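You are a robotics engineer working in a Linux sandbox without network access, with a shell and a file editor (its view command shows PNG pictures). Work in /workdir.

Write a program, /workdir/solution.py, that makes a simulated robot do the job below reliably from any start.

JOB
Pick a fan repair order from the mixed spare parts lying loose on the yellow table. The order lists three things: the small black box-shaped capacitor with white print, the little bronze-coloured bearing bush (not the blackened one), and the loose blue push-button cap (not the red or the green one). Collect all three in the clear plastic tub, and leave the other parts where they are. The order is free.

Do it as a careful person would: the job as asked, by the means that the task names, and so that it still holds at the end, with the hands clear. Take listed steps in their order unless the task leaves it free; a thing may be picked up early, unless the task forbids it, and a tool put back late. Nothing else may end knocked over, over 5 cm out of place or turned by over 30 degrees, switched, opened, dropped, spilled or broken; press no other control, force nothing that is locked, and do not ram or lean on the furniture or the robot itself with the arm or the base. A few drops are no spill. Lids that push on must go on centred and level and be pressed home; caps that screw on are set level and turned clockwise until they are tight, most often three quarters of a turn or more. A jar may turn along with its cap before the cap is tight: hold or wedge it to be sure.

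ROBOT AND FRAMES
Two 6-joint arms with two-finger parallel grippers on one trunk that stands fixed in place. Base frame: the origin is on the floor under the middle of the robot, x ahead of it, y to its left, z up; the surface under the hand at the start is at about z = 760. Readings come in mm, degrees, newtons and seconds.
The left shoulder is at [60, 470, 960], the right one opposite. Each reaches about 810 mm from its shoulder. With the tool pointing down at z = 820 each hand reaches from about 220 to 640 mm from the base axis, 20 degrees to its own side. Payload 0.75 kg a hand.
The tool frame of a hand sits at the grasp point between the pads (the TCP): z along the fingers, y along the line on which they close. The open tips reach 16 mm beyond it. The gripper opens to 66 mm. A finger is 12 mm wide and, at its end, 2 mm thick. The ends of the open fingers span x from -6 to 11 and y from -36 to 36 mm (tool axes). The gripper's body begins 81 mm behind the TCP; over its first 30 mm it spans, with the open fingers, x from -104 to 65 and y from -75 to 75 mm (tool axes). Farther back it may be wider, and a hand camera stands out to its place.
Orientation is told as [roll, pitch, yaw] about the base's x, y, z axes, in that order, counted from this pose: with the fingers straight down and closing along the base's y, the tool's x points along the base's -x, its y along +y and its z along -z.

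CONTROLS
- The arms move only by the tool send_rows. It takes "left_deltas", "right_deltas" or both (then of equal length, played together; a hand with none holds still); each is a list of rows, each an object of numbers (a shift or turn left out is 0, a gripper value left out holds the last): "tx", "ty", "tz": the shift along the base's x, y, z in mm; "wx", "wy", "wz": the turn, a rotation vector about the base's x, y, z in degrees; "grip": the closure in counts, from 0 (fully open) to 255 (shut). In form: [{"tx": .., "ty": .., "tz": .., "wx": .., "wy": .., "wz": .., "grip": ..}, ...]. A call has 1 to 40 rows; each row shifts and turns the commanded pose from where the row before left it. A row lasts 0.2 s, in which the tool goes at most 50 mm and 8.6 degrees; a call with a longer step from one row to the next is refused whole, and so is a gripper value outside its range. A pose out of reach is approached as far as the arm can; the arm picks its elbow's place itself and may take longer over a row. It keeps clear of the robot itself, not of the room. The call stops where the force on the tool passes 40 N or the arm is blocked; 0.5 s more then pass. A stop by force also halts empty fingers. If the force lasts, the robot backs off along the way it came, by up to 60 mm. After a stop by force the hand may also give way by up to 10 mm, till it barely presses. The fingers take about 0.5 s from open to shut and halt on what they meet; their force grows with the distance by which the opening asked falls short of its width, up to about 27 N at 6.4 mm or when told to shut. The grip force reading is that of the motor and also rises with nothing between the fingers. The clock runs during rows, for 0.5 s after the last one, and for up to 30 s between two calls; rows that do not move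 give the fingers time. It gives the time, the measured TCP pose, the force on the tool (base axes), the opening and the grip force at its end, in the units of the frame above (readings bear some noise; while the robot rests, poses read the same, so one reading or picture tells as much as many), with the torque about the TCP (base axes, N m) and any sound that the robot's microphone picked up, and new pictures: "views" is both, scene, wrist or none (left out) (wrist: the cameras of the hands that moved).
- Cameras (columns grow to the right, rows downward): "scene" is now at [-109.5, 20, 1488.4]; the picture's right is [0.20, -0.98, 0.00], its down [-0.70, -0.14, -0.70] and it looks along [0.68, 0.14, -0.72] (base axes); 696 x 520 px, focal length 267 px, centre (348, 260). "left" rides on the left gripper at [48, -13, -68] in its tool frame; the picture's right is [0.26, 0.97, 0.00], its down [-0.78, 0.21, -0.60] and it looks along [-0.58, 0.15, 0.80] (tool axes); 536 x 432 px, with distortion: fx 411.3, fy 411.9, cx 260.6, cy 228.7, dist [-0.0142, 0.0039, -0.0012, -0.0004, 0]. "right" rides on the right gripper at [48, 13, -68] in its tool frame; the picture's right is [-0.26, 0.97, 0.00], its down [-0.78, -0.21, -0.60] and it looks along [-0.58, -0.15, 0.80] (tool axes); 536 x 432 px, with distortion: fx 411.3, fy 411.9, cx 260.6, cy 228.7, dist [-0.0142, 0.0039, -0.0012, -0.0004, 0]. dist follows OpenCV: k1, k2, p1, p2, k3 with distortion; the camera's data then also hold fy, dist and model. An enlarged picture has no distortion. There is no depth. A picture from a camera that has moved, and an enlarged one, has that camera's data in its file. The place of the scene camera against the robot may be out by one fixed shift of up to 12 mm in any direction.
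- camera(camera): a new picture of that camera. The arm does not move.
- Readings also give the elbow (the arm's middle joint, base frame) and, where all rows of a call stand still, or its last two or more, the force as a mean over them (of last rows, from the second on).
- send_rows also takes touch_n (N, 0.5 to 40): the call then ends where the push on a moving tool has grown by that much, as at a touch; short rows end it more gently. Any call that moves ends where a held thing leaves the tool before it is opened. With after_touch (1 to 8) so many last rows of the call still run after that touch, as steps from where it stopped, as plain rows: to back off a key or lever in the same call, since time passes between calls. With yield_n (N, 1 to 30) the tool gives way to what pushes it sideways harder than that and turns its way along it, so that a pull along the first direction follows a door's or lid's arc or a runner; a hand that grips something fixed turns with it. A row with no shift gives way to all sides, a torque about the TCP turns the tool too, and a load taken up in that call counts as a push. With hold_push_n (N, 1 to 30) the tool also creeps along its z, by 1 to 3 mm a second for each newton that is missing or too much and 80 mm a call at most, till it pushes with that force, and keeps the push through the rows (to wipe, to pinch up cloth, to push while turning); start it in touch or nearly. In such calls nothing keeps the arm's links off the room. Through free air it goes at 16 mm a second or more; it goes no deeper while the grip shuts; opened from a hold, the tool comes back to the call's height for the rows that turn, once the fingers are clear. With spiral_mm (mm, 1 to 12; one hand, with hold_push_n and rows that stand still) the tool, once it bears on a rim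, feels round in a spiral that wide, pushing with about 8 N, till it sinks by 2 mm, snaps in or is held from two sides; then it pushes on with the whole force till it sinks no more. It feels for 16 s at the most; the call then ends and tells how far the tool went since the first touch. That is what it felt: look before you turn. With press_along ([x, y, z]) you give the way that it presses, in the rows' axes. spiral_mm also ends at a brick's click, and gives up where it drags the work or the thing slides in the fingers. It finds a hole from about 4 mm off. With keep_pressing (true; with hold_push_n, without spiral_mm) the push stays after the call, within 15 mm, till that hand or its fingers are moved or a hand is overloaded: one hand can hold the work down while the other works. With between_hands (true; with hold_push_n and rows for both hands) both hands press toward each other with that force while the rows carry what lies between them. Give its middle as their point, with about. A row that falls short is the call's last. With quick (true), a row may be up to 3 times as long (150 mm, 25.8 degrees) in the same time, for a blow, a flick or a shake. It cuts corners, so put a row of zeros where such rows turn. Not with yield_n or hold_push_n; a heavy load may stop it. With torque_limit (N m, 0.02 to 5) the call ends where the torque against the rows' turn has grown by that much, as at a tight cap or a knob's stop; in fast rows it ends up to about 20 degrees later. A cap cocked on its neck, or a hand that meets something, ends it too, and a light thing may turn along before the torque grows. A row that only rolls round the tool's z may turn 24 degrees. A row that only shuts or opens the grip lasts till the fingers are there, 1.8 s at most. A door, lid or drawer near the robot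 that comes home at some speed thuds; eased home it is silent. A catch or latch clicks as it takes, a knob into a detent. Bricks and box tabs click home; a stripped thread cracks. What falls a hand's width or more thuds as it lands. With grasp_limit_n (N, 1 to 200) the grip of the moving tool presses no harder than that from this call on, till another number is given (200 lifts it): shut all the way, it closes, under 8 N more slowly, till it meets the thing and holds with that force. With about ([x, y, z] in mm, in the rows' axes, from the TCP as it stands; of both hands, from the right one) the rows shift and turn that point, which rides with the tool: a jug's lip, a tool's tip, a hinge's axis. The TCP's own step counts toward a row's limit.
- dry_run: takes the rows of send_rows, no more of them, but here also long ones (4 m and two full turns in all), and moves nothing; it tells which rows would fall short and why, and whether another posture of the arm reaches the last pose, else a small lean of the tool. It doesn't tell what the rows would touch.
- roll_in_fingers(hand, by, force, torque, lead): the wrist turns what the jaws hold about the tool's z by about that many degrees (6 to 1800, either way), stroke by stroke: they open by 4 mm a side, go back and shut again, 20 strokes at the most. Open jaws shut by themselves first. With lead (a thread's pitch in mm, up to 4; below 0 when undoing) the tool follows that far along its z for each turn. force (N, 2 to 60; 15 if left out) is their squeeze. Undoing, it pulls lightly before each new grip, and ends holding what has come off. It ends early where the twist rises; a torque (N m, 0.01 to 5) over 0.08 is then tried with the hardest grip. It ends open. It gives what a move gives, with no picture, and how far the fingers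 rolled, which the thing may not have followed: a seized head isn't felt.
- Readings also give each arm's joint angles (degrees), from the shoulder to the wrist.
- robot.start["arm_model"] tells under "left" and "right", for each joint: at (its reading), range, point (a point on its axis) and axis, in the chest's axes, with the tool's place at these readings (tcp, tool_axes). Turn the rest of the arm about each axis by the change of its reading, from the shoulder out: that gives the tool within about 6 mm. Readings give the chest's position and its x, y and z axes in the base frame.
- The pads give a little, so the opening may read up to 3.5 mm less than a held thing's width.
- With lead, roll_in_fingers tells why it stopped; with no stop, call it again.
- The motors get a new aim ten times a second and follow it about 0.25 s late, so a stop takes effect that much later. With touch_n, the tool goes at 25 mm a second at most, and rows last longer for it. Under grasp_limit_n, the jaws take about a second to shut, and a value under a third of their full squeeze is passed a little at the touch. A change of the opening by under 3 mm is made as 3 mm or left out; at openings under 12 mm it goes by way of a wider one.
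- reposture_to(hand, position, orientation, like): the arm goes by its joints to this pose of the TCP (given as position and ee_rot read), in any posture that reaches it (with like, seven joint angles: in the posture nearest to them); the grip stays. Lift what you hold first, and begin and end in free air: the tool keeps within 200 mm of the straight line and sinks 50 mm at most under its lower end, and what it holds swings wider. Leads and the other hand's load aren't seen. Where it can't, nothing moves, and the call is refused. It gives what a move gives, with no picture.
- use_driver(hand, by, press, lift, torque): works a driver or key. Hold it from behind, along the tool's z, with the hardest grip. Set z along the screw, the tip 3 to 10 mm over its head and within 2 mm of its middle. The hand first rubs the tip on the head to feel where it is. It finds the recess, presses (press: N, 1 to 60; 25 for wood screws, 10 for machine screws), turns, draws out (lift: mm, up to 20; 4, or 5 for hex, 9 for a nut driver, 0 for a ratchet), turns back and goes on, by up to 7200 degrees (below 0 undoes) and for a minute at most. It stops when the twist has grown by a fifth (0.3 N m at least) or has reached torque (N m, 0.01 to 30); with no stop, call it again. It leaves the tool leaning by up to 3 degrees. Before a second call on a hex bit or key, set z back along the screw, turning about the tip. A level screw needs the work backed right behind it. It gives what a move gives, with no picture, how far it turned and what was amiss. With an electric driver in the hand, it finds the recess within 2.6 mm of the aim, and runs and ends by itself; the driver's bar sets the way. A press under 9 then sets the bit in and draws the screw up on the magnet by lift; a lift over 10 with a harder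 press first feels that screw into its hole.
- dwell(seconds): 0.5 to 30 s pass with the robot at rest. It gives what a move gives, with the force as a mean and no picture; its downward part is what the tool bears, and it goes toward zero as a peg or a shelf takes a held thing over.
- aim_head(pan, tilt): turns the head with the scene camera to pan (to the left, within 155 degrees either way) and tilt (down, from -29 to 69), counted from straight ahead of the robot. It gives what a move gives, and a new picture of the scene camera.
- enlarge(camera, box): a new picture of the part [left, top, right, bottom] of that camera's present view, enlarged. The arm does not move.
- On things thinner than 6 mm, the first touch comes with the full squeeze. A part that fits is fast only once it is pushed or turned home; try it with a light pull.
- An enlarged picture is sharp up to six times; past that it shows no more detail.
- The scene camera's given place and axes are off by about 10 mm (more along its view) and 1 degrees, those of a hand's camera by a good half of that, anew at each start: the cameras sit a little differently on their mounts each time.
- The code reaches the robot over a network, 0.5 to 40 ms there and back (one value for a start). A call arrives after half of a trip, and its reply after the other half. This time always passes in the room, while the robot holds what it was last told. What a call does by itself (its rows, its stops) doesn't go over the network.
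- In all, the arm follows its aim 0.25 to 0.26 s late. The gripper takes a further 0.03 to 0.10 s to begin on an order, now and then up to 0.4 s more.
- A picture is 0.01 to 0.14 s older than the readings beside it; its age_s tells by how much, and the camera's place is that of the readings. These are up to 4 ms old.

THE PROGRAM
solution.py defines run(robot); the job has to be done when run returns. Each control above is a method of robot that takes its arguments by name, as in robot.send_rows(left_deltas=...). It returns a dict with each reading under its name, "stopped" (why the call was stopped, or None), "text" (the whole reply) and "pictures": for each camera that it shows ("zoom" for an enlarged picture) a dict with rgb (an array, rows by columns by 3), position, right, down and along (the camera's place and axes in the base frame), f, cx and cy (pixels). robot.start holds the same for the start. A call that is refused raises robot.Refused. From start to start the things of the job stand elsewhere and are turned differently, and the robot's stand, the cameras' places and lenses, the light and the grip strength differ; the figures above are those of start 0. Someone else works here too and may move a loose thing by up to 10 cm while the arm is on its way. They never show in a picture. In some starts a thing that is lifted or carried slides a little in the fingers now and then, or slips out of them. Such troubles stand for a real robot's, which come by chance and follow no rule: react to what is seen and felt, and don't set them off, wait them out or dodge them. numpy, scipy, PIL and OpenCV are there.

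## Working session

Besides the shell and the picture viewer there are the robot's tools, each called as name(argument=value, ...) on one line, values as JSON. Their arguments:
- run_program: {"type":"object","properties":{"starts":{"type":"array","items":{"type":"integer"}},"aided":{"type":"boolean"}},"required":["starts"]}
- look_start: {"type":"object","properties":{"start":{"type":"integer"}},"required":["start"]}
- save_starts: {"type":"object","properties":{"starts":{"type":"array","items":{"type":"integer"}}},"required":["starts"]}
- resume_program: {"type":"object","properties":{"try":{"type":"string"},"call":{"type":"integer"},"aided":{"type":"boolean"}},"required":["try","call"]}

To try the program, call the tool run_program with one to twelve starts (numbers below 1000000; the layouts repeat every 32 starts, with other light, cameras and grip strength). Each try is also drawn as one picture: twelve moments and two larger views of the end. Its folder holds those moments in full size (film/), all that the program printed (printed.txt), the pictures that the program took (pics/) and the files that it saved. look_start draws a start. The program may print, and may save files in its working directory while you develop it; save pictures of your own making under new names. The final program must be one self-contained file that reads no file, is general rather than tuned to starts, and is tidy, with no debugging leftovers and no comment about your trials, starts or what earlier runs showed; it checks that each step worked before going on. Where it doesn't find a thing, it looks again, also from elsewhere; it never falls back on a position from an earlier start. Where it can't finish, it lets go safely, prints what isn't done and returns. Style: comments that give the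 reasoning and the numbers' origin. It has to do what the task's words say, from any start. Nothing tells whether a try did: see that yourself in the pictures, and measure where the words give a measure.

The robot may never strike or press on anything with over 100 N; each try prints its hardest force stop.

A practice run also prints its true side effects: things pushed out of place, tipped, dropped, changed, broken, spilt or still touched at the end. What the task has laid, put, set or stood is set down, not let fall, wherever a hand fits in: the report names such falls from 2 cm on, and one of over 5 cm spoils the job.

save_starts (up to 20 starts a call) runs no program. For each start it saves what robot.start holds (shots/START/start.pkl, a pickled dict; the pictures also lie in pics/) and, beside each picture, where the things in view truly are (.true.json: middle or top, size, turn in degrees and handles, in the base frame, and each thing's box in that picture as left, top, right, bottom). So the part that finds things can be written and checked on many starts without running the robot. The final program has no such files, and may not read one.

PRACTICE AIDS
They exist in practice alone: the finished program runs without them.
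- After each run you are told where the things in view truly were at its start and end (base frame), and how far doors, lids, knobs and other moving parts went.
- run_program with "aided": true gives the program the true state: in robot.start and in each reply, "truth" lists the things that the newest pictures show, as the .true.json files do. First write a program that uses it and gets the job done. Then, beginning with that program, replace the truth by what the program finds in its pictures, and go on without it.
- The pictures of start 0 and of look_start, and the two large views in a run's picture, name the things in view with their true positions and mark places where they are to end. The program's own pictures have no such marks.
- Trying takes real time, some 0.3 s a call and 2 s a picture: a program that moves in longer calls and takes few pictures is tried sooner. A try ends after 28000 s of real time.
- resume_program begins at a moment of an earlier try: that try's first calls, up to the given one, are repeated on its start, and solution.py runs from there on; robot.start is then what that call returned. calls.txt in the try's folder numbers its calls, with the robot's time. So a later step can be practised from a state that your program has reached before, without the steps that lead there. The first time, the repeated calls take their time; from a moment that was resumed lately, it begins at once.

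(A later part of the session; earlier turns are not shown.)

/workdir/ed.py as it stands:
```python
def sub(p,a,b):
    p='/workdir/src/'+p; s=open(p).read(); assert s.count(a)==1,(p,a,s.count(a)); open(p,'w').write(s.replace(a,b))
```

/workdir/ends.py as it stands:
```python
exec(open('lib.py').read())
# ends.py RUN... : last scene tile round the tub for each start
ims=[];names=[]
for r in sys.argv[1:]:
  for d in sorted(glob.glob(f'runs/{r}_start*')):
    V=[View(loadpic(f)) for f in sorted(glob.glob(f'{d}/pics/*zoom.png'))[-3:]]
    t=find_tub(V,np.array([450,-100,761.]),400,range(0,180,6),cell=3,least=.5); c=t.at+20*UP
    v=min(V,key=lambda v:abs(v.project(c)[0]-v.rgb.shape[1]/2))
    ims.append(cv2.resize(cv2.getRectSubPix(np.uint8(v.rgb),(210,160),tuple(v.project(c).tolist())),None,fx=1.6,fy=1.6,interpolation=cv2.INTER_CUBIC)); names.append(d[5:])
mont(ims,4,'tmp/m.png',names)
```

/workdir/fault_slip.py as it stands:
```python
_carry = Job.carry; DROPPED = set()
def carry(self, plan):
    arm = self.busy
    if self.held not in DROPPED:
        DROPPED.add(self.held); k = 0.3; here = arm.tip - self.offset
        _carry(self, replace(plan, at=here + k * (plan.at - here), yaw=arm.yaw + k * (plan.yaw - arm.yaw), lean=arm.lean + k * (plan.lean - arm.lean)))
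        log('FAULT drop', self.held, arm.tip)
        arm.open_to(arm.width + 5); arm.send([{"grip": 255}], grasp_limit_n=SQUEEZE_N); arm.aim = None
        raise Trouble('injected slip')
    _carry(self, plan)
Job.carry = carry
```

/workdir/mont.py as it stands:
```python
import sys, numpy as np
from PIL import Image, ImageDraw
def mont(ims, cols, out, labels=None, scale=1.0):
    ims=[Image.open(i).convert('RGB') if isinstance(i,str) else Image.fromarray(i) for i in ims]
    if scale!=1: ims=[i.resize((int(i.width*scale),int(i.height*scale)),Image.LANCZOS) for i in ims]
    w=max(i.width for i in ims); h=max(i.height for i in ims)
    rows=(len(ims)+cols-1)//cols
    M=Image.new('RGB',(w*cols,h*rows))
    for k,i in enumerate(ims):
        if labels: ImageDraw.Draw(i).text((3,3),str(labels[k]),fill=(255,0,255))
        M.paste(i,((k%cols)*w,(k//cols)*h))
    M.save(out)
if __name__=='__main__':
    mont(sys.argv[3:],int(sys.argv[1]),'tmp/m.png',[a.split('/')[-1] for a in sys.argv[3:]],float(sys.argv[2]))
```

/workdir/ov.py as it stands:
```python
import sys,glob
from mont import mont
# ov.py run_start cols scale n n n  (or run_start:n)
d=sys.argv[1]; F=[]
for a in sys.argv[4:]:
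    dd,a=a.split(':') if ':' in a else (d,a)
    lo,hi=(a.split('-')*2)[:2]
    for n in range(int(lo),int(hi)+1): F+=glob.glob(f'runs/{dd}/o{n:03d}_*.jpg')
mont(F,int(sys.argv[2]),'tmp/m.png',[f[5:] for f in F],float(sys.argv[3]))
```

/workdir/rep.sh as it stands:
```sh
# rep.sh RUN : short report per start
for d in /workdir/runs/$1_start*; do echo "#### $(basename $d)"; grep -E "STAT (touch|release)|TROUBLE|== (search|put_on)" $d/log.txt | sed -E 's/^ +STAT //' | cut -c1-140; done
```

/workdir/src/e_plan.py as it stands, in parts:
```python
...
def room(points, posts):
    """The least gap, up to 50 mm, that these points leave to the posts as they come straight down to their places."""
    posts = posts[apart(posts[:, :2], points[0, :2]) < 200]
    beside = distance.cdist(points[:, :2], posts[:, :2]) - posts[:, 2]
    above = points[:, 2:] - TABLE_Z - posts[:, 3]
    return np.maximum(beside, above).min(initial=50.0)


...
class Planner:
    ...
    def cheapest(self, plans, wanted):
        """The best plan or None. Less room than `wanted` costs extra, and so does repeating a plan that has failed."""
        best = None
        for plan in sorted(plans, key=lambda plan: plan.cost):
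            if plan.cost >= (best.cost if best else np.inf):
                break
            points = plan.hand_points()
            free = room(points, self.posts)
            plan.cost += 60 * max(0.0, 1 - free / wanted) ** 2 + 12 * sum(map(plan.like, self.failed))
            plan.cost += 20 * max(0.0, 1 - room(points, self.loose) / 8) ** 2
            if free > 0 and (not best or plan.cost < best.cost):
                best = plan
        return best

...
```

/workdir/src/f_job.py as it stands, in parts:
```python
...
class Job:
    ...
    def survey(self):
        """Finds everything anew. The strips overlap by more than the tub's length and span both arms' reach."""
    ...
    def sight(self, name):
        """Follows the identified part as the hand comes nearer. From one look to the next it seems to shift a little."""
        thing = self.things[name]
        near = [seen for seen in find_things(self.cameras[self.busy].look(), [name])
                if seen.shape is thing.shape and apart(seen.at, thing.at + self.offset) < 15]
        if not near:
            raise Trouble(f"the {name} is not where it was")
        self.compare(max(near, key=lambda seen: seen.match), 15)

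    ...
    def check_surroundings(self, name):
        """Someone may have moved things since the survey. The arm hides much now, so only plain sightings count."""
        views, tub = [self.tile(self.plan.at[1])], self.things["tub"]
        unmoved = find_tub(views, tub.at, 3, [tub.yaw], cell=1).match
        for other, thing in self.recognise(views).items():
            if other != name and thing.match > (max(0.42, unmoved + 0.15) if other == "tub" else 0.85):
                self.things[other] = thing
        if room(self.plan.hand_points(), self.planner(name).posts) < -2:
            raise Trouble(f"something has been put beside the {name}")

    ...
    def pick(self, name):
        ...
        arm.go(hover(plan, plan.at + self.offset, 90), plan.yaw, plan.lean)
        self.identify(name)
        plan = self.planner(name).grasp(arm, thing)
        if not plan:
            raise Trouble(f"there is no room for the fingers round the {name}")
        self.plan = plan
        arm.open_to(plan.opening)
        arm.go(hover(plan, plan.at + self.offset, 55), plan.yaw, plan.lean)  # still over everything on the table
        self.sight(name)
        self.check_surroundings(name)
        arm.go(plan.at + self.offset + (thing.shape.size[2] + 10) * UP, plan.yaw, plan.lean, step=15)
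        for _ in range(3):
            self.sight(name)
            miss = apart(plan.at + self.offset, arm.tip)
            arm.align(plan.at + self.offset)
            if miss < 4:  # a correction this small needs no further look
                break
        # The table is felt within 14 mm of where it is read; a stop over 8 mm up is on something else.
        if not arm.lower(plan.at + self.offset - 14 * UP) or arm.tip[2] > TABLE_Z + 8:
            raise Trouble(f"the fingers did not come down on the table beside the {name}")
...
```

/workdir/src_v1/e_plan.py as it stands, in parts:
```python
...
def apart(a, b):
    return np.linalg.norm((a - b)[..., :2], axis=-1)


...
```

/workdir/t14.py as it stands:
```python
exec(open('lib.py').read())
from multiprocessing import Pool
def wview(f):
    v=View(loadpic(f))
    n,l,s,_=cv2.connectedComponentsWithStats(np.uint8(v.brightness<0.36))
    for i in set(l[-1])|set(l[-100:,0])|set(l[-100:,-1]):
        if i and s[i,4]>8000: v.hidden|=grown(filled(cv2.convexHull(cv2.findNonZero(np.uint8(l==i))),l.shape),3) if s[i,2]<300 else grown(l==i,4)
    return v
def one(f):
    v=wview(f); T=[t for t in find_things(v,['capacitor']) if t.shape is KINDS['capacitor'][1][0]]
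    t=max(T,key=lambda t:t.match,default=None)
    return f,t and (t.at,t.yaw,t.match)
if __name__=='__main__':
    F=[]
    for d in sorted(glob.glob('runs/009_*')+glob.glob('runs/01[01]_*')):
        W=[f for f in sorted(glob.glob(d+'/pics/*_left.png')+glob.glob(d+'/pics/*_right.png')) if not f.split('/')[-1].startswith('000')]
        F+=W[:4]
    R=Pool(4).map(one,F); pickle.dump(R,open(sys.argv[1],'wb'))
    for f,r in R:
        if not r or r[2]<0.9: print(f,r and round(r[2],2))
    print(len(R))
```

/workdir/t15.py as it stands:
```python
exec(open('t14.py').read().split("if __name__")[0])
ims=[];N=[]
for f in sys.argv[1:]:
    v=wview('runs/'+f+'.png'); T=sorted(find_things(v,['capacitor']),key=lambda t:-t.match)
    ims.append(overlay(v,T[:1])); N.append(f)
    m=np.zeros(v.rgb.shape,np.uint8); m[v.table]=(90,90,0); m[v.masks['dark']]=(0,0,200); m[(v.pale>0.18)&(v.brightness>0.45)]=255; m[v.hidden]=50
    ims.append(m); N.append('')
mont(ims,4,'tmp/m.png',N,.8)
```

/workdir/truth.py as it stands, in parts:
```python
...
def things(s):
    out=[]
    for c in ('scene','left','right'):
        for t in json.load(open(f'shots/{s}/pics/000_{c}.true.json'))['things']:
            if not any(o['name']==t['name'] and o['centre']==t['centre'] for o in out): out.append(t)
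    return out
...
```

```bash
cd /workdir && python3 ends.py 016; sh rep.sh 016 | cut -c1-110
```

```text
#### 016_start104
!! TROUBLE pick the capacitor is not where it was
touch capacitor z 759.9 lean 0 off [-2.4 -2.5] m0.68
release capacitor z 765.5 lean 5 plan z 761 
touch bronze bush z 759.4 lean 7 off [-2.7  1.3] m0.94
release bronze bush z 764.0 lean 9 plan z 761 
touch blue cap z 759.3 lean 14 off [-0.8  1.5] m0.80
release blue cap z 766.3 lean 5 plan z 761 
== search
#### 016_start106
touch capacitor z 760.8 lean -0 off [-0.2 -0.2] m0.71
release capacitor z 765.7 lean -2 plan z 761 
touch bronze bush z 760.4 lean -1 off [-2.  -0.5] m0.96
release bronze bush z 769.6 lean 25 plan z 761 
touch blue cap z 761.3 lean -1 off [-0.1 -0.9] m0.95
release blue cap z 765.0 lean -1 plan z 761 
#### 016_start108
touch capacitor z 760.7 lean -1 off [-0.3  3.2] m1.01
release capacitor z 765.0 lean -1 plan z 761 
touch bronze bush z 759.6 lean 25 off [-4.4  2.5] m0.88
release bronze bush z 769.4 lean -1 plan z 761 
touch blue cap z 759.4 lean -1 off [1.6 0.6] m0.71
release blue cap z 763.8 lean -2 plan z 761 
#### 016_start109
touch capacitor z 761.2 lean -1 off [-3.4  0.3] m1.01
== put_on_table [ 59.9 469.9 960. ] 520
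touch capacitor z 761.9 lean 20 off [-1.3  1.3] m1.00
release capacitor z 766.8 lean 14 plan z 761 
touch bronze bush z 759.9 lean -0 off [-2.7 -0.3] m0.95
release bronze bush z 768.1 lean 30 plan z 761 
touch blue cap z 759.6 lean -1 off [-0.1  0.2] m0.78
release blue cap z 767.6 lean 29 plan z 761 
#### 016_start110
touch capacitor z 760.8 lean -0 off [-0.5  0.2] m1.05
release capacitor z 767.9 lean 15 plan z 761 
touch bronze bush z 760.7 lean -0 off [ 0.8 -0.1] m0.96
release bronze bush z 763.1 lean 29 plan z 761 
touch blue cap z 763.2 lean 20 off [0.7 0.1] m0.66
release blue cap z 768.9 lean 29 plan z 761 
#### 016_start111
touch capacitor z 760.1 lean 0 off [-1.5 -0.5] m1.00
release capacitor z 764.2 lean -2 plan z 761 
touch bronze bush z 762.0 lean 30 off [-6.6 -0.7] m0.91
release bronze bush z 767.9 lean 15 plan z 761 
touch blue cap z 761.4 lean 0 off [0.1 3.6] m0.80
release blue cap z 764.6 lean 4 plan z 761 
#### 016_start114
!! TROUBLE pick the capacitor is not in view
touch capacitor z 762.5 lean 14 off [-2.   0.4] m1.03
release capacitor z 766.3 lean 14 plan z 761 
touch bronze bush z 760.5 lean -1 off [-0.5 -0.4] m0.94
release bronze bush z 768.4 lean 27 plan z 761 
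touch blue cap z 760.4 lean -1 off [-0.8  0.3] m0.71
release blue cap z 767.9 lean 19 plan z 761 
#### 016_start115
touch capacitor z 760.8 lean 0 off [-1.5  1.4] m0.75
release capacitor z 764.7 lean 14 plan z 761 
touch bronze bush z 761.7 lean 31 off [-5.7  0.5] m0.86
release bronze bush z 771.6 lean -1 plan z 761 
touch blue cap z 762.3 lean 14 off [-1.2  1.7] m0.82
release blue cap z 777.6 lean -0 plan z 761 
#### 016_start116
touch capacitor z 761.0 lean 0 off [0.3 0.2] m1.03
!! TROUBLE pick stopped in row 6 (right hand): the held thing left the tool; the commanded pose is now the mea
!! TROUBLE pick the capacitor is not where it was
touch capacitor z 761.1 lean 0 off [-0.7 -0.5] m1.03
release capacitor z 765.0 lean -0 plan z 761 
touch bronze bush z 761.4 lean 30 off [-4.7 -0.4] m0.92
release bronze bush z 773.0 lean -0 plan z 761 
touch blue cap z 760.7 lean 7 off [-0.8 -0.4] m0.95
release blue cap z 765.6 lean 14 plan z 761 
#### 016_start118
touch capacitor z 761.2 lean 0 off [-1.2  2.9] m0.93
!! TROUBLE deliver stopped in row 1 (right hand): the held thing left the tool; the commanded pose is now the 
touch capacitor z 761.2 lean -0 off [-1.5  0.9] m0.97
release capacitor z 768.1 lean -2 plan z 761 
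touch bronze bush z 759.8 lean -1 off [2.5 0.8] m0.95
== put_on_table [  60.1 -470.1  960.3] 520
touch bronze bush z 760.1 lean -0 off [0.1 2.2] m0.94
release bronze bush z 764.2 lean -1 plan z 761 
touch blue cap z 760.2 lean -0 off [-0.   0.6] m0.72
release blue cap z 764.7 lean 8 plan z 761 
#### 016_start119
touch capacitor z 761.3 lean -0 off [-0.5 -3. ] m1.02
== put_on_table [ 60.  470.1 960.1] 520
touch capacitor z 762.8 lean -0 off [-1.2  0. ] m1.01
release capacitor z 770.1 lean 14 plan z 761 
touch bronze bush z 762.3 lean -0 off [-1.3  0.3] m0.96
release bronze bush z 768.2 lean 28 plan z 761 
touch blue cap z 762.2 lean -0 off [0.3 1.1] m0.80
release blue cap z 768.9 lean 24 plan z 761 
#### 016_start120
touch capacitor z 761.6 lean -1 off [-2.4 -1.1] m1.01
release capacitor z 766.9 lean -1 plan z 761 
touch bronze bush z 760.9 lean 0 off [-1. -0.] m0.96
release bronze bush z 765.2 lean 24 plan z 761 
touch blue cap z 763.4 lean 14 off [ 0.7 -0.8] m0.80
release blue cap z 768.9 lean -1 plan z 761 
```

View /workdir/tmp/m.png

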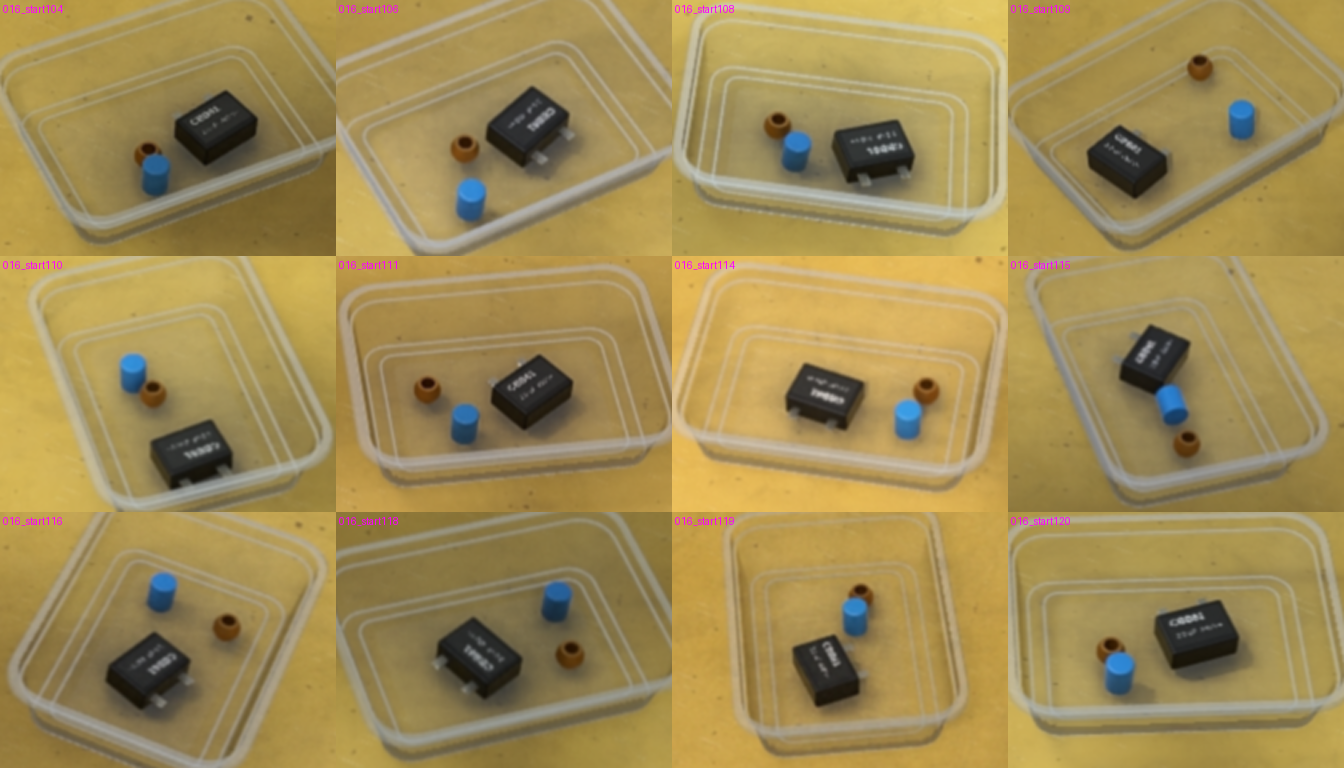

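```bash
cd /workdir && grep -v '^      \. ' runs/016_start115/log.txt | cut -c1-330 | awk '/== pick blue/{p=1} p' | grep -E "==|plan|tub|rec|STAT|lower" | head -30; grep -B3 "STAT release" -h runs/016_*/log.txt >/dev/null; for d in runs/016_*; do echo $d $(grep -A2 "== deliver" $d/log.txt | grep plan | awk '{print $2,$3,"room",$(NF-2),"loose",$NF";"}' | tail -4); done
```

```text
== pick blue cap
  plan None
  plan right c7 at [ 534.4 -171.6  761. ] yaw 7 lean 0 open 21 room 11.8 loose 5.5
  plan left c0 at [346.8  73.6 761. ] yaw -54 lean 0 open 32 room 41.6 loose 50.0
  plan right c5 at [347.4  74.7 761. ] yaw 62 lean 14 open 32 room 49.1 loose 50.0
  plan right c5 at [347.4  74.7 761. ] yaw 62 lean 14 open 32 room 49.1 loose 50.0
   rec #26 ['red cap [ 373.9 -159.4] y0 m0.89', 'blacken [397.7 148.6] y0 m0.83', 'blue ca [346.1  73.3] y0 m0.80', 'tub [ 560. -157.] y105 m0.42']
 r lower [330.7  50.4 747. ] -> True [332.2  52.3 762.3] err [ 1.5  1.9 15.3] w31.7 sq0.1 F [-1.5 -2.7  3.4]
  STAT touch blue cap z 762.3 lean 14 off [-1.2  1.7] m0.82
  STAT width blue cap 13.3
== deliver
  plan None
  plan right c4 at [ 536.8 -163.2  761. ] yaw 8 lean 0 open 22 room 16.0 loose 7.0
   tub [ 525.3 -172.3  764. ] y109 m0.62 #29
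  STAT tubshift [-18.   9.   0.] offset [-34.7 -15.3   0. ]
   tub [ 523.8 -170.8  764. ] y111 m0.63 #30
  STAT tubshift [-1.5  1.5  0. ] offset [-36.2 -13.8   0. ]
 r lower [ 500.6 -177.   747. ] -> True [ 503.6 -176.1  777.6] err [ 3.   0.9 30.6] w13.0 sq13.2 F [-1.9 -1.   1.7]
  STAT release blue cap z 777.6 lean -0 plan z 761 
== make_way
== survey
   rec #33 ['capacit [ 577.5 -151.1] y150 m1.05', 'guard n [560.8 168.8] y0 m0.95', 'knob [ 508.6 -393.1] y0 m0.95', 'bronze  [ 512.5 -164.5] y0 m0.94', 'green c [ 517.4 -282.5] y0 m0.93', 'red cap [ 374.  -159.4] y0 m0.89', 'blacken [397.5 148.4] y0 m0.83', 'blue ca [ 540.7 -159.3] y6 m0.74 ODD', 'tub [ 548. -159.] y104 m0.57']
runs/016_start104 left c45 room 9.5 loose 23.3; right c5 room 12.2 loose 9.7; left c54 room 3.5 loose 4.3; right c6 room 10.6 loose 6.7;
runs/016_start106 left c11 room 10.0 loose 10.4; right c5 room 9.7 loose 8.5; left c19 room 8.0 loose 7.4; right c5 room 9.6 loose 9.0;
runs/016_start108 left c123 room 0.1 loose 8.1; right c3 room 15.0 loose 12.9; left c162 room 6.3 loose 16.9; right c6 room 10.8 loose 5.8;
runs/016_start109 left c25 room 13.0 loose 16.5; right c35 room 6.4 loose 15.0; left c29 room 9.6 loose 4.6; right c60 room 5.9 loose 8.8;
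runs/016_start110 left c21 room 8.3 loose 7.0; right c19 room 13.0 loose 16.5; left c43 room 9.3 loose 0.5; right c21 room 8.3 loose 6.1;
runs/016_start111 left c44 room 5.8 loose 3.6; right c5 room 12.6 loose 9.7; left c54 room 9.0 loose 5.1; right c10 room 13.3 loose 4.0;
runs/016_start114 left c15 room 9.6 loose 5.6; right c10 room 9.6 loose 10.8; left c26 room 6.7 loose 6.6; right c18 room 9.6 loose 4.0;
runs/016_start115 None room plan None loose None; right c2 room 15.6 loose 26.3; None room plan None loose None; right c4 room 16.0 loose 7.0;
runs/016_start116 left c172 room 6.8 loose 12.9; right c6 room 9.2 loose 9.3; left c122 room 0.2 loose 13.7; right c9 room 9.0 loose 8.2;
runs/016_start118 left c81 room 6.0 loose -4.0; right c6 room 11.2 loose 5.4; left c79 room 6.1 loose -4.0; right c11 room 10.7 loose 3.7;
runs/016_start119 left c20 room 9.6 loose 9.6; right c78 room 0.0 loose 11.2; left c29 room 8.0 loose 3.8; right c84 room 4.5 loose 1.6;
runs/016_start120 left c17 room 8.7 loose 11.6; right c3 room 13.8 loose 7.8; left c39 room 7.5 loose 1.3; right c10 room 12.4 loose 3.4;
```

```bash
cd /workdir && for s in 104 114 116 118; do echo "### $s"; grep -v '^      \. ' runs/016_start$s/log.txt | grep -B5 -A9 TROUBLE | grep -vE "plan|jump|open_to|== make" | cut -c1-200; done
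```

```text
### 104
 r go [ 338.6 -187.5  816. ] -5.9 0 -> None [ 339.4 -187.3  815.9] err [ 0.7  0.2 -0.1] w55.0 sq0.0 F [-9.6 -8.4  3.7]
   #5 ['capacit [ 347.  -186.4] y85 m1.02', 'capacit [ 460.  -295.1] y125 m0.67 ODD', 'capacit [ 441.6 -279.7] y133 m0.60 ODD']
   rec #6 ['capacit [ 336.1 -126.8] y82 m1.05', 'bronze  [336.4   8.5] y0 m0.94', 'red cap [303.1 -80.6] y0 m0.91', 'tub [480. -80.] y24 m0.49']
 r go [ 347.  -186.4  786. ] -5.9 0 -> None [ 348.3 -184.5  784.9] err [ 1.3  1.9 -1.1] w55.0 sq0.0 F [-8.5 -8.   5.2]
   #7 []
!! TROUBLE pick the capacitor is not where it was
 r go [ 348.3 -184.5  819. ] -6.0 0.2 -> None [ 350.6 -183.4  818.4] err [ 2.3  1.1 -0.6] w55.0 sq0.1 F [-0.3 -1.1 -8.5]
 r go [ 344.4 -248.4  931. ] -5.9 0.3 -> None [ 346.7 -247.3  930.8] err [ 2.3  1.1 -0.2] w55.0 sq0.0 F [ 2.5  2.2 -7.1]
 r go [ 330. -400.  990.] 0 0 -> None [ 329.8 -399.8  991.2] err [-0.2  0.2  1.2] w55.0 sq0.0 F [10.6  3.5  2.9]
== survey
   rec #10 ['capacit [ 336.  -126.9] y81 m1.06', 'bronze  [336.2   8.5] y0 m0.96', 'guard n [480.7 245.2] y0 m0.96', 'blue ca [288.1  82. ] y0 m0.93', 'green c [ 446.8 -205.6] y0 m0.93', 'knob [ 440. 
== pick capacitor
### 114
 r go [ 260.9 -129.5  886. ] 77.3 0 -> None [ 263.9 -130.4  886.5] err [ 3.  -0.9  0.5] w65.9 sq0.0 F [ -7.1 -13.2  -0.3]
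 r go [ 263.2 -119.2  851. ] 77.3 0 -> None [ 264.3 -119.3  850.4] err [ 1.1 -0.  -0.6] w65.9 sq0.1 F [2.4 3.7 5.2]
  calib right [ 41.    8.9 -64.7] 0.86
   #4 ['blue ca [364.  113.1] y0 m0.89', 'red cap [312.3 -19.5] y0 m0.85', 'knob [250.5 -90.3] y0 m0.75']
!! TROUBLE pick the capacitor is not in view
 r go [ 284.  -203.5  931. ] 77.4 0.2 -> None [ 284.  -202.7  932. ] err [-0.1  0.8  1. ] w65.9 sq0.0 F [ 8.8 11.2  0.1]
 r go [ 330. -400.  990.] 0 0 -> None [ 330.4 -398.4  990.5] err [0.4 1.6 0.5] w65.9 sq0.1 F [ -1.1   1.9 -10.2]
== survey
   rec #7 ['capacit [ 267.5 -100.3] y-13 m0.97', 'blue ca [358.8 102.1] y0 m0.95', 'knob [ 454.  -260.8] y0 m0.94', 'guard n [492.9 289.2] y0 m0.92', 'bronze  [465.5 139.7] y0 m0.90', 'red cap [318.6 
== pick capacitor
### 116
 r lower [ 310.  -461.5  747. ] -> True [ 310.9 -461.8  761. ] err [ 1.  -0.3 14. ] w55.7 sq1.4 F [ 0.7 -1.8  0. ]
   #8 ['capacit [ 311.2 -461.9] y31 m1.03']
  STAT touch capacitor z 761.0 lean 0 off [0.3 0.2] m1.03
  STAT width capacitor 36.4
 r go [ 311.5 -461.8  819. ] -59.7 0.1 -> None [ 314.  -461.9  818.8] err [ 2.5 -0.1 -0.2] w13.4 sq0.0 F [-4.   0.1 -1.5]
!! TROUBLE pick stopped in row 6 (right hand): the held thing left the tool; the commanded pose is now the measured one
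 r go [ 314.8 -443.2  931. ] -59.7 -0.7 -> None [ 314.9 -443.5  932.8] err [ 0.1 -0.3  1.8] w0.0 sq6.1 F [ 0.3 -1.1 -8.7]
 r go [ 330. -400.  990.] 0 0 -> None [ 330.1 -400.3  989.8] err [ 0.1 -0.3 -0.2] w0.0 sq6.7 F [-8.6 -4.1 -6.8]
== survey
   rec #11 ['capacit [ 278.9 -441.7] y162 m0.95', 'blue ca [304.2  50.4] y0 m0.95', 'guard n [456.4 115.6] y0 m0.94', 'knob [ 408.6 -437.1] y0 m0.92', 'red cap [ 277.7 -208. ] y0 m0.91', 'green c [ 41
== pick capacitor
--
   #12 ['capacit [ 306.1 -456.1] y159 m1.04', 'green c [ 439.4 -344.1] y44 m0.87 ODD', 'red cap [ 302.4 -220.7] y86 m0.80 ODD', 'blacken [ 429.5 -467.4] y0 m0.56']
 r go [ 302.9 -464.5  816. ] 69.1 0 -> None [ 303.9 -462.7  816.5] err [1.  1.8 0.5] w54.9 sq0.1 F [ 3.6 -1.9  6.4]
   #13 ['capacit [ 321.1 -459.7] y162 m1.01']
!! TROUBLE pick the capacitor is not where it was
 r go [ 311.7 -443.9  931. ] 69.1 0.1 -> None [ 312.6 -443.5  930.9] err [ 0.9  0.4 -0.1] w54.9 sq0.1 F [-0.1 -0.3 -9.4]
 r go [ 330. -400.  990.] 0 0 -> None [ 329.7 -401.1  990.2] err [-0.3 -1.1  0.2] w54.9 sq0.0 F [-9.6 -4.7 -7. ]
== survey
   rec #16 ['capacit [ 348.9 -465.2] y156 m0.98', 'blue ca [304.2  50.4] y0 m0.95', 'guard n [456.2 115.6] y0 m0.94', 'bronze  [328.2 137.6] y0 m0.94', 'red cap [ 277.8 -207.9] y0 m0.93', 'knob [ 408.
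== pick capacitor
### 118
 r go [ 377.7 -339.9  819. ] 96.1 0.2 -> None [ 378.9 -339.1  818.9] err [ 1.3  0.8 -0.1] w26.4 sq15.5 F [ -2.1   0.2 -10.6]
== deliver
 r go [ 428.7 -131.7  823.1] 15.9 0 -> None [ 381.9 -336.5  822.9] err [ -46.9 -204.8   -0.2] w0.0 sq9.4 F [3.5 2.2 1.5]
!! TROUBLE deliver stopped in row 1 (right hand): the held thing left the tool; the commanded pose is now the measured one
 r go [ 362.  -358.2  931. ] 95.0 -0.5 -> None [ 363.1 -357.8  932.3] err [1.1 0.4 1.3] w0.0 sq9.5 F [-1.2  1.6 -8.9]
 r go [ 330. -400.  990.] 0 0 -> None [ 329.8 -399.8  990.7] err [-0.2  0.2  0.7] w0.0 sq9.8 F [ 1.7  1.2 -8.3]
== survey
   rec #11 ['capacit [ 379.4 -354.8] y121 m1.04', 'guard n [439.5 149.8] y0 m0.95', 'green c [ 405.6 -301.1] y0 m0.95', 'knob [ 399.6 -412.7] y0 m0.94', 'blue ca [ 261.3 -135.7] y0 m0.94', 'red cap [ 
== pick capacitor
```

```bash
cd /workdir && ls runs/016_start114/pics | grep right.png | head -4; python3 t15.py 016_start114/pics/$(ls runs/016_start114/pics | grep right.png | sed -n 2p | cut -c1-9) 016_start114/pics/$(ls runs/016_start114/pics | grep right.png | sed -n 3p | cut -c1-9); cp tmp/m.png tmp/m1.png; python3 ov.py 016_start114 2 1 4 8; python3 -c "
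from mont import mont
import cv2,numpy as np
a=cv2.imread('tmp/m1.png');b=cv2.imread('tmp/m.png');w=max(a.shape[1],b.shape[1])
cv2.imwrite('tmp/m.png',np.vstack([np.pad(x,((0,0),(0,w-x.shape[1]),(0,0))) for x in (a,b)]))"
```

```text
000_right.png
012_right.pngTraceback (most recent call last):
  File "/workdir/t15.py", line 4, in <module>
    v=wview('runs/'+f+'.png'); T=sorted(find_things(v,['capacitor']),key=lambda t:-t.match)
  File "<string>", line 4, in wview
  File "<string>", line 23, in loadpic
FileNotFoundError: [Errno 2] No such file or directory: 'runs/016_start114/pics/.json'
```

View /workdir/tmp/m.png

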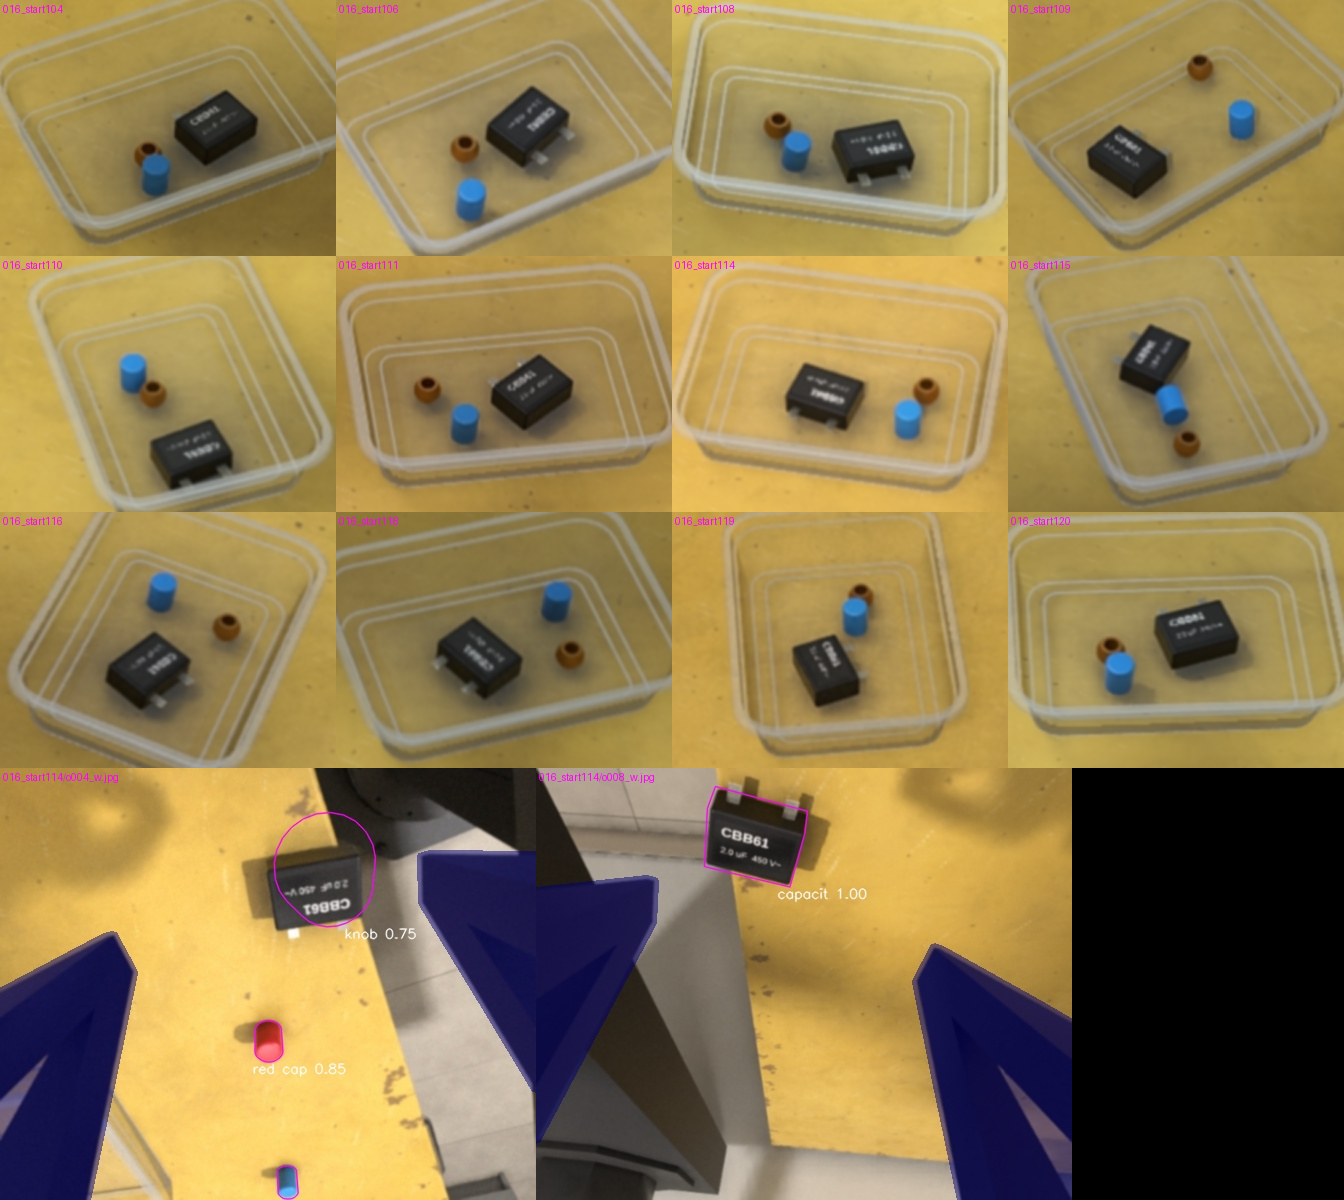

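```bash
cd /workdir && python3 - <<'EOF'
from ed import sub
sub('f_job.py','''        """Someone may have moved things since the survey. The arm hides much now, so only plain sightings count."""
''','''        """Someone may have moved things since the survey.

        The arm hides much now, so only a plain sighting counts, and only over 25 mm from the surveyed place.
        """
''')
sub('f_job.py','''            if other != name and thing.match > (max(0.42, unmoved + 0.15) if other == "tub" else 0.85):
                self.things[other] = thing
''','''            plain = thing.match > (max(0.42, unmoved + 0.15) if other == "tub" else 0.85)
            if plain and other != name and apart(thing.at, self.things.setdefault(other, thing).at) > 25:
                self.things[other] = thing
''')
sub('f_job.py','''        self.sight(name)
        self.check_surroundings(name)
''','''        self.check_surroundings(name)
        self.sight(name)
''')
sub('f_job.py','''        """Follows the identified part as the hand comes nearer. From one look to the next it seems to shift a little."""
''','''        """Follows the identified part as the hand comes nearer. From look to look it seems to shift by under 15 mm."""
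''')
sub('e_plan.py','''20 * max(0.0, 1 - room(points, self.loose) / 8) ** 2''','''25 * max(0.0, 1 - room(points, self.loose) / 18) ** 2''')
EOF
sh build.sh; cat t5.py; cat t17.py | head -50
```

```text
exec(open('lib.py').read())
NM={'capacitor':'capacitor','bush':'bronze bush','blue':'blue cap','red':'red cap','green':'green cap','black':'blackened bush','knob':'knob','nut':'guard nut','tub':'tub'}
for s in range(32):
    N=named(s); R=Fake(pickle.load(open(f'shots/{s}/start.pkl','rb'))); J=Job.__new__(Job); J.arms=arms=[Arm(R,k) for k in ('left','right')]; J.clutter=np.zeros((0,4)); J.failed=[]
    J.things=T={n:Thing(n,np.r_[N[k]['centre'][:2],761],N[k]['yaw'],KINDS[n][1][0] if n!='tub' else None,1) for k,n in NM.items() if k in N}
    out=f"{s:2} d={min(apart(T['tub'].at,a.shoulder) for a in arms):.0f}"; t0=time.time()
    for n in [n for n in ORDER if n in T]:
        pl=J.planner(n); w=T[n].shape.size[0]-2
        P=[pl.into_tub(a,T['tub'],w) for a in arms]; G=[pl.grasp(a,T[n]) for a in arms]
        c=[p.cost if p else np.inf for p in P]; tot=[(g.cost if g else np.inf)+min(c[i],RELAY_COST+c[1-i]) for i,g in enumerate(G)]; i=int(np.argmin(tot)); j=i if c[i]<=RELAY_COST+c[1-i] else 1-i
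        g,p=G[i],P[j]
        if not p or not g: out+=' | FAIL'; continue
        out+=f" | {g.arm.side[0]} l{g.lean:2} r{room(g.hand_points(),pl.posts):2.0f} {'>' if i==j else 'R'} l{p.lean:2} r{room(p.hand_points(),pl.posts):2.0f} s{room(p.hand_points(),pl.loose):2.0f} z{p.at[2]-761:2.0f} c{p.cost:2.0f}"
        T[n].at=p.at*[1,1,0]+[0,0,761]; T[n].yaw=p.yaw+90
    print(out,round(time.time()-t0,1))
exec(open('lib.py').read())
from multiprocessing import Pool
NM={'capacitor':'capacitor','bush':'bronze bush','blue':'blue cap','red':'red cap','green':'green cap','black':'blackened bush','knob':'knob','nut':'guard nut','tub':'tub'}
def gap(a,b):
    A,B=posts_of(a),posts_of(b); return (distance.cdist(A[:,:2],B[:,:2])-A[:,2:3]-B[:,2]).min()
def one(s):
    rng=np.random.default_rng(s); out=[]
    N=named(s); R=Fake(pickle.load(open(f'shots/{s}/start.pkl','rb'))); J=Job.__new__(Job); J.arms=arms=[Arm(R,k) for k in ('left','right')]; J.clutter=np.zeros((0,4)); J.failed=[]
    for k in range(int(sys.argv[1])):
        J.things=T={n:Thing(n,np.r_[N[k]['centre'][:2],761],N[k]['yaw'],KINDS[n][1][0] if n!='tub' else None,1) for k,n in NM.items() if k in N}
        who=rng.choice([n for n in [*ORDER,'tub'] if n in T]); T[who].at=T[who].at+rng.uniform(60,100)*heading(rng.uniform(0,360))
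        if min(gap(T[who],T[o]) for o in T if o!=who)<2 or any(inside(T['tub'],T[o].at,8) for o in T if o!='tub') or T[who].at[0]<N['off'][0]+230+50*(who=='tub'): continue
        for n in [n for n in ORDER if n in T and who in (n,'tub')]:
            pl=J.planner(n); G=[pl.grasp(a,T[n]) for a in arms]; g=min(filter(None,G),key=lambda p:p.cost,default=None)
            o=min((gap(T[n],T[o]),o) for o in T if o!=n)
            p=min(filter(None,[pl.into_tub(a,T['tub'],T[n].shape.size[0]-2) for a in arms]),key=lambda p:p.cost,default=None) if who=='tub' and n=='capacitor' else 0
            out.append((s,str(who),n,T[n].at[:2].round(),round(o[0]),o[1],g and (round(g.cost),g.lean,round(room(g.hand_points(),pl.posts),1)),p and (round(p.cost),p.lean,round(p.at[2]-761),round(room(p.hand_points(),pl.posts),1)),round(min(apart(T[who].at,a.shoulder) for a in arms))))
    return out
if __name__=='__main__':
    R=sum(Pool(2).map(one,range(32)),[]); print(len(R))
    for r in R:
        if not r[6] or r[6][2]<4 or r[7] is None or r[7] and r[7][0]>70: print(*r)
```

```bash
cd /workdir && sed -i 's/J.failed=\[\]/J.failed=[]; J.offset=np.zeros(3)/' t5.py t17.py && python3 t5.py
```

```text
 0 d=608 | r l 0 r45 > l15 r10 s50 z 0 c14 | l l 0 r30 > l30 r10 s12 z 0 c17 | r l 0 r50 > l30 r11 s 7 z 0 c28 4.0
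 1 d=669 | r l 0 r27 > l35 r 8 s50 z13 c58 | l l 0 r18 > l20 r 6 s22 z 0 c40 3.3
 2 d=684 | r l 0 r50 > l45 r 9 s50 z 0 c24 | l l 0 r36 > l25 r 9 s14 z 0 c39 | l l 0 r34 > l25 r 7 s 5 z13 c64 3.5
 3 d=471 | r l 0 r11 > l 0 r13 s50 z 0 c 5 | l l 0 r23 R l 5 r10 s14 z 0 c 6 | r l 0 r34 > l20 r 8 s 7 z 0 c25 3.0
 4 d=603 | r l 0 r50 > l10 r10 s50 z 0 c10 | r l14 r14 > l30 r13 s10 z 0 c15 | r l14 r21 > l25 r10 s 4 z 0 c26 4.7
 5 d=541 | r l 0 r15 > l 0 r13 s50 z 0 c 4 | r l25 r22 > l20 r 9 s14 z 0 c11 | r l 7 r14 > l10 r 9 s 8 z 0 c16 3.3
 6 d=516 | r l 0 r16 > l 0 r11 s50 z 0 c 4 | r l30 r15 > l 0 r11 s36 z 0 c 2 | r l 0 r44 > l 5 r14 s14 z 0 c 7 1.1
 7 d=609 | r l 0 r35 > l15 r10 s50 z 0 c 9 | l l 0 r50 > l20 r 7 s18 z 0 c27 | r l 7 r25 > l25 r10 s 2 z 0 c35 4.5
 8 d=583 | r l 0 r50 > l 5 r12 s50 z 0 c 5 | r l14 r50 > l20 r 9 s12 z 0 c13 2.0
 9 d=677 | r l 7 r26 > l40 r 4 s50 z 0 c48 | l l25 r16 > l30 r 7 s 3 z 0 c52 | l l14 r50 > l35 r 8 s-4 z 0 c58 3.4
10 d=519 | r l 0 r18 > l 0 r13 s50 z 0 c 4 | l l 0 r23 > l25 r 9 s13 z 0 c16 | r l 0 r15 > l 5 r11 s 8 z 0 c12 2.9
11 d=642 | r l 0 r16 > l25 r10 s50 z 0 c14 | l l 0 r11 > l15 r 9 s21 z 0 c14 | l l 0 r36 > l25 r11 s-1 z 0 c37 3.6
12 d=499 | r l 0 r50 > l 0 r13 s50 z 0 c 5 | r l30 r14 > l 5 r11 s15 z 0 c 4 | r l 0 r42 > l 0 r11 s 3 z 0 c22 2.0
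13 d=637 | r l 0 r48 R l15 r 7 s50 z 0 c17 | l l 0 r50 > l30 r13 s13 z 0 c19 1.8
14 d=618 | r l 0 r33 > l15 r 8 s50 z 0 c12 | l l 7 r19 > l35 r 8 s10 z 0 c24 | r l20 r50 > l30 r13 s 4 z 0 c32 3.7
15 d=543 | r l 0 r31 > l 0 r12 s50 z 0 c 4 | r l30 r12 > l10 r10 s12 z 0 c 9 | r l 0 r13 > l 0 r 7 s11 z 0 c19 3.6
16 d=656 | r l 0 r21 > l20 r 7 s50 z 0 c25 | l l 0 r43 > l45 r 9 s 8 z 0 c33 | l l 0 r50 > l20 r 7 s 9 z 0 c48 4.3
17 d=647 | r l 0 r29 > l20 r 7 s50 z 0 c37 | l l 0 r50 > l15 r 5 s15 z 0 c32 | l l 0 r50 > l20 r 7 s 2 z 0 c41 5.5
18 d=609 | r l 0 r44 > l15 r 8 s50 z 0 c15 | l l 0 r15 > l15 r10 s15 z 0 c10 | l l 0 r35 > l20 r 8 s10 z 0 c23 3.9
19 d=555 | r l 0 r28 > l 0 r 9 s50 z 0 c 7 | r l35 r26 > l10 r12 s18 z 0 c 4 | r l14 r50 > l 5 r12 s 7 z 0 c15 1.4
20 d=510 | r l 0 r50 > l 0 r14 s50 z 0 c 4 | r l30 r17 > l 0 r 8 s11 z 0 c12 | r l 7 r19 > l15 r 9 s10 z 0 c14 2.1
21 d=610 | r l 0 r21 R l15 r 9 s50 z 0 c11 | l l 0 r50 > l30 r11 s10 z 0 c17 | l l 0 r18 > l30 r13 s 1 z 0 c33 4.8
22 d=508 | r l 0 r27 > l 0 r14 s50 z 0 c 4 | l l 0 r32 R l15 r11 s 9 z 0 c12 | r l 0 r18 > l 0 r 8 s11 z 0 c14 3.7
23 d=623 | r l 0 r40 R l15 r10 s50 z 0 c12 | l l 0 r19 > l30 r10 s 8 z 0 c25 | l l 0 r50 > l15 r10 s-3 z 0 c45 4.8
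24 d=512 | r l 0 r29 > l 0 r13 s50 z 0 c 5 | l l 0 r14 > l25 r 9 s13 z 0 c19 | r l 7 r11 > l20 r10 s 7 z 0 c17 3.6
25 d=571 | r l 0 r38 > l 5 r12 s50 z 0 c 5 | r l 7 r31 > l15 r10 s 8 z 0 c14 | r l 0 r36 > l 5 r 8 s12 z 0 c13 3.3
26 d=595 | r l 0 r36 > l10 r11 s50 z 0 c 7 | r l 0 r50 > l25 r12 s12 z 0 c12 2.0
27 d=573 | r l 0 r37 > l 5 r13 s50 z 0 c 5 | r l30 r13 > l20 r 8 s14 z 0 c13 1.8
28 d=619 | r l 0 r 9 > l15 r10 s50 z 0 c13 | l l 0 r16 R l30 r11 s10 z 0 c22 | l l 0 r29 R l30 r10 s 1 z 0 c38 3.7
29 d=583 | r l 0 r27 > l 5 r12 s50 z 0 c 6 | r l20 r50 > l20 r13 s12 z 0 c10 | r l 0 r38 > l20 r 9 s 5 z 0 c26 3.7
30 d=673 | r l 0 r50 > l50 r 9 s50 z 0 c31 | l l 0 r29 > l20 r 5 s 5 z 0 c44 | l l 0 r25 > l25 r10 s-3 z 0 c49 2.7
31 d=608 | r l 0 r16 > l15 r10 s50 z 0 c 9 | l l 0 r16 > l15 r 9 s17 z 0 c10 | l l 0 r50 > l15 r10 s 2 z 0 c37 3.1
```

```bash
cd /workdir && python3 - <<'EOF'
from ed import sub
sub('e_plan.py','''25 * max(0.0, 1 - room(points, self.loose) / 18) ** 2''','''16 * max(0.0, 1 - room(points, self.loose) / 16) ** 2''')
EOF
python3 t5.py | cut -c1-140 | awk 'NR%2==0'; sh build.sh; cat fault_slip.py >> solution.py
```

```text
 1 d=669 | r l 0 r27 > l35 r 8 s50 z13 c58 | l l 0 r18 > l20 r 6 s22 z 0 c40 3.0
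 3 d=471 | r l 0 r11 > l 0 r13 s50 z 0 c 5 | l l 0 r23 R l 0 r11 s12 z 0 c 5 | r l 0 r34 > l15 r 9 s 4 z 0 c17 2.5
 5 d=541 | r l 0 r15 > l 0 r13 s50 z 0 c 4 | r l25 r22 > l15 r13 s 9 z 0 c 8 | r l 7 r14 > l10 r 9 s 8 z 0 c12 2.8
 7 d=609 | r l 0 r35 > l15 r10 s50 z 0 c 9 | l l 0 r50 > l20 r 7 s18 z 0 c27 | r l 7 r25 > l30 r12 s-0 z 0 c27 3.9
 9 d=677 | r l 7 r26 > l40 r 4 s50 z 0 c48 | l l25 r16 > l30 r 7 s 3 z 0 c45 | l l14 r50 > l35 r 8 s-4 z 0 c46 2.9
11 d=642 | r l 0 r16 > l25 r10 s50 z 0 c14 | l l 0 r11 > l15 r 9 s21 z 0 c14 | l l 0 r36 > l25 r11 s-1 z 0 c27 2.7
13 d=637 | r l 0 r48 R l15 r 7 s50 z 0 c17 | l l 0 r50 > l30 r13 s13 z 0 c17 1.7
15 d=543 | r l 0 r31 > l 0 r12 s50 z 0 c 4 | r l30 r12 > l10 r10 s12 z 0 c 7 | r l 0 r13 > l 5 r12 s 4 z 0 c14 3.1
17 d=647 | r l 0 r29 > l20 r 7 s50 z 0 c37 | l l 0 r50 > l20 r 7 s 5 z 0 c29 | l l 0 r50 > l15 r 6 s 2 z 0 c42 4.9
19 d=555 | r l 0 r28 > l 0 r 9 s50 z 0 c 7 | r l35 r26 > l10 r12 s18 z 0 c 4 | r l14 r50 > l 5 r12 s 7 z 0 c11 1.3
21 d=610 | r l 0 r21 R l15 r 9 s50 z 0 c11 | l l 0 r50 > l30 r11 s10 z 0 c14 | l l 0 r18 > l30 r13 s 1 z 0 c25 4.4
23 d=623 | r l 0 r40 R l15 r10 s50 z 0 c12 | l l 0 r19 > l30 r10 s 8 z 0 c21 | l l 0 r50 > l15 r10 s-3 z 0 c33 4.2
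25 d=571 | r l 0 r38 > l 5 r12 s50 z 0 c 5 | r l 7 r31 > l15 r10 s 8 z 0 c10 | r l 0 r36 > l10 r10 s 9 z 0 c10 3.0
27 d=573 | r l 0 r37 > l 5 r13 s50 z 0 c 5 | r l30 r13 > l15 r10 s 8 z 0 c11 1.7
29 d=583 | r l 0 r27 > l 5 r12 s50 z 0 c 6 | r l20 r50 > l20 r13 s12 z 0 c 8 | r l 0 r38 > l15 r10 s 3 z 0 c20 3.9
31 d=608 | r l 0 r16 > l15 r10 s50 z 0 c 9 | l l 0 r16 > l15 r 9 s17 z 0 c10 | l l 0 r50 > l20 r 9 s 0 z 0 c29 3.2
```

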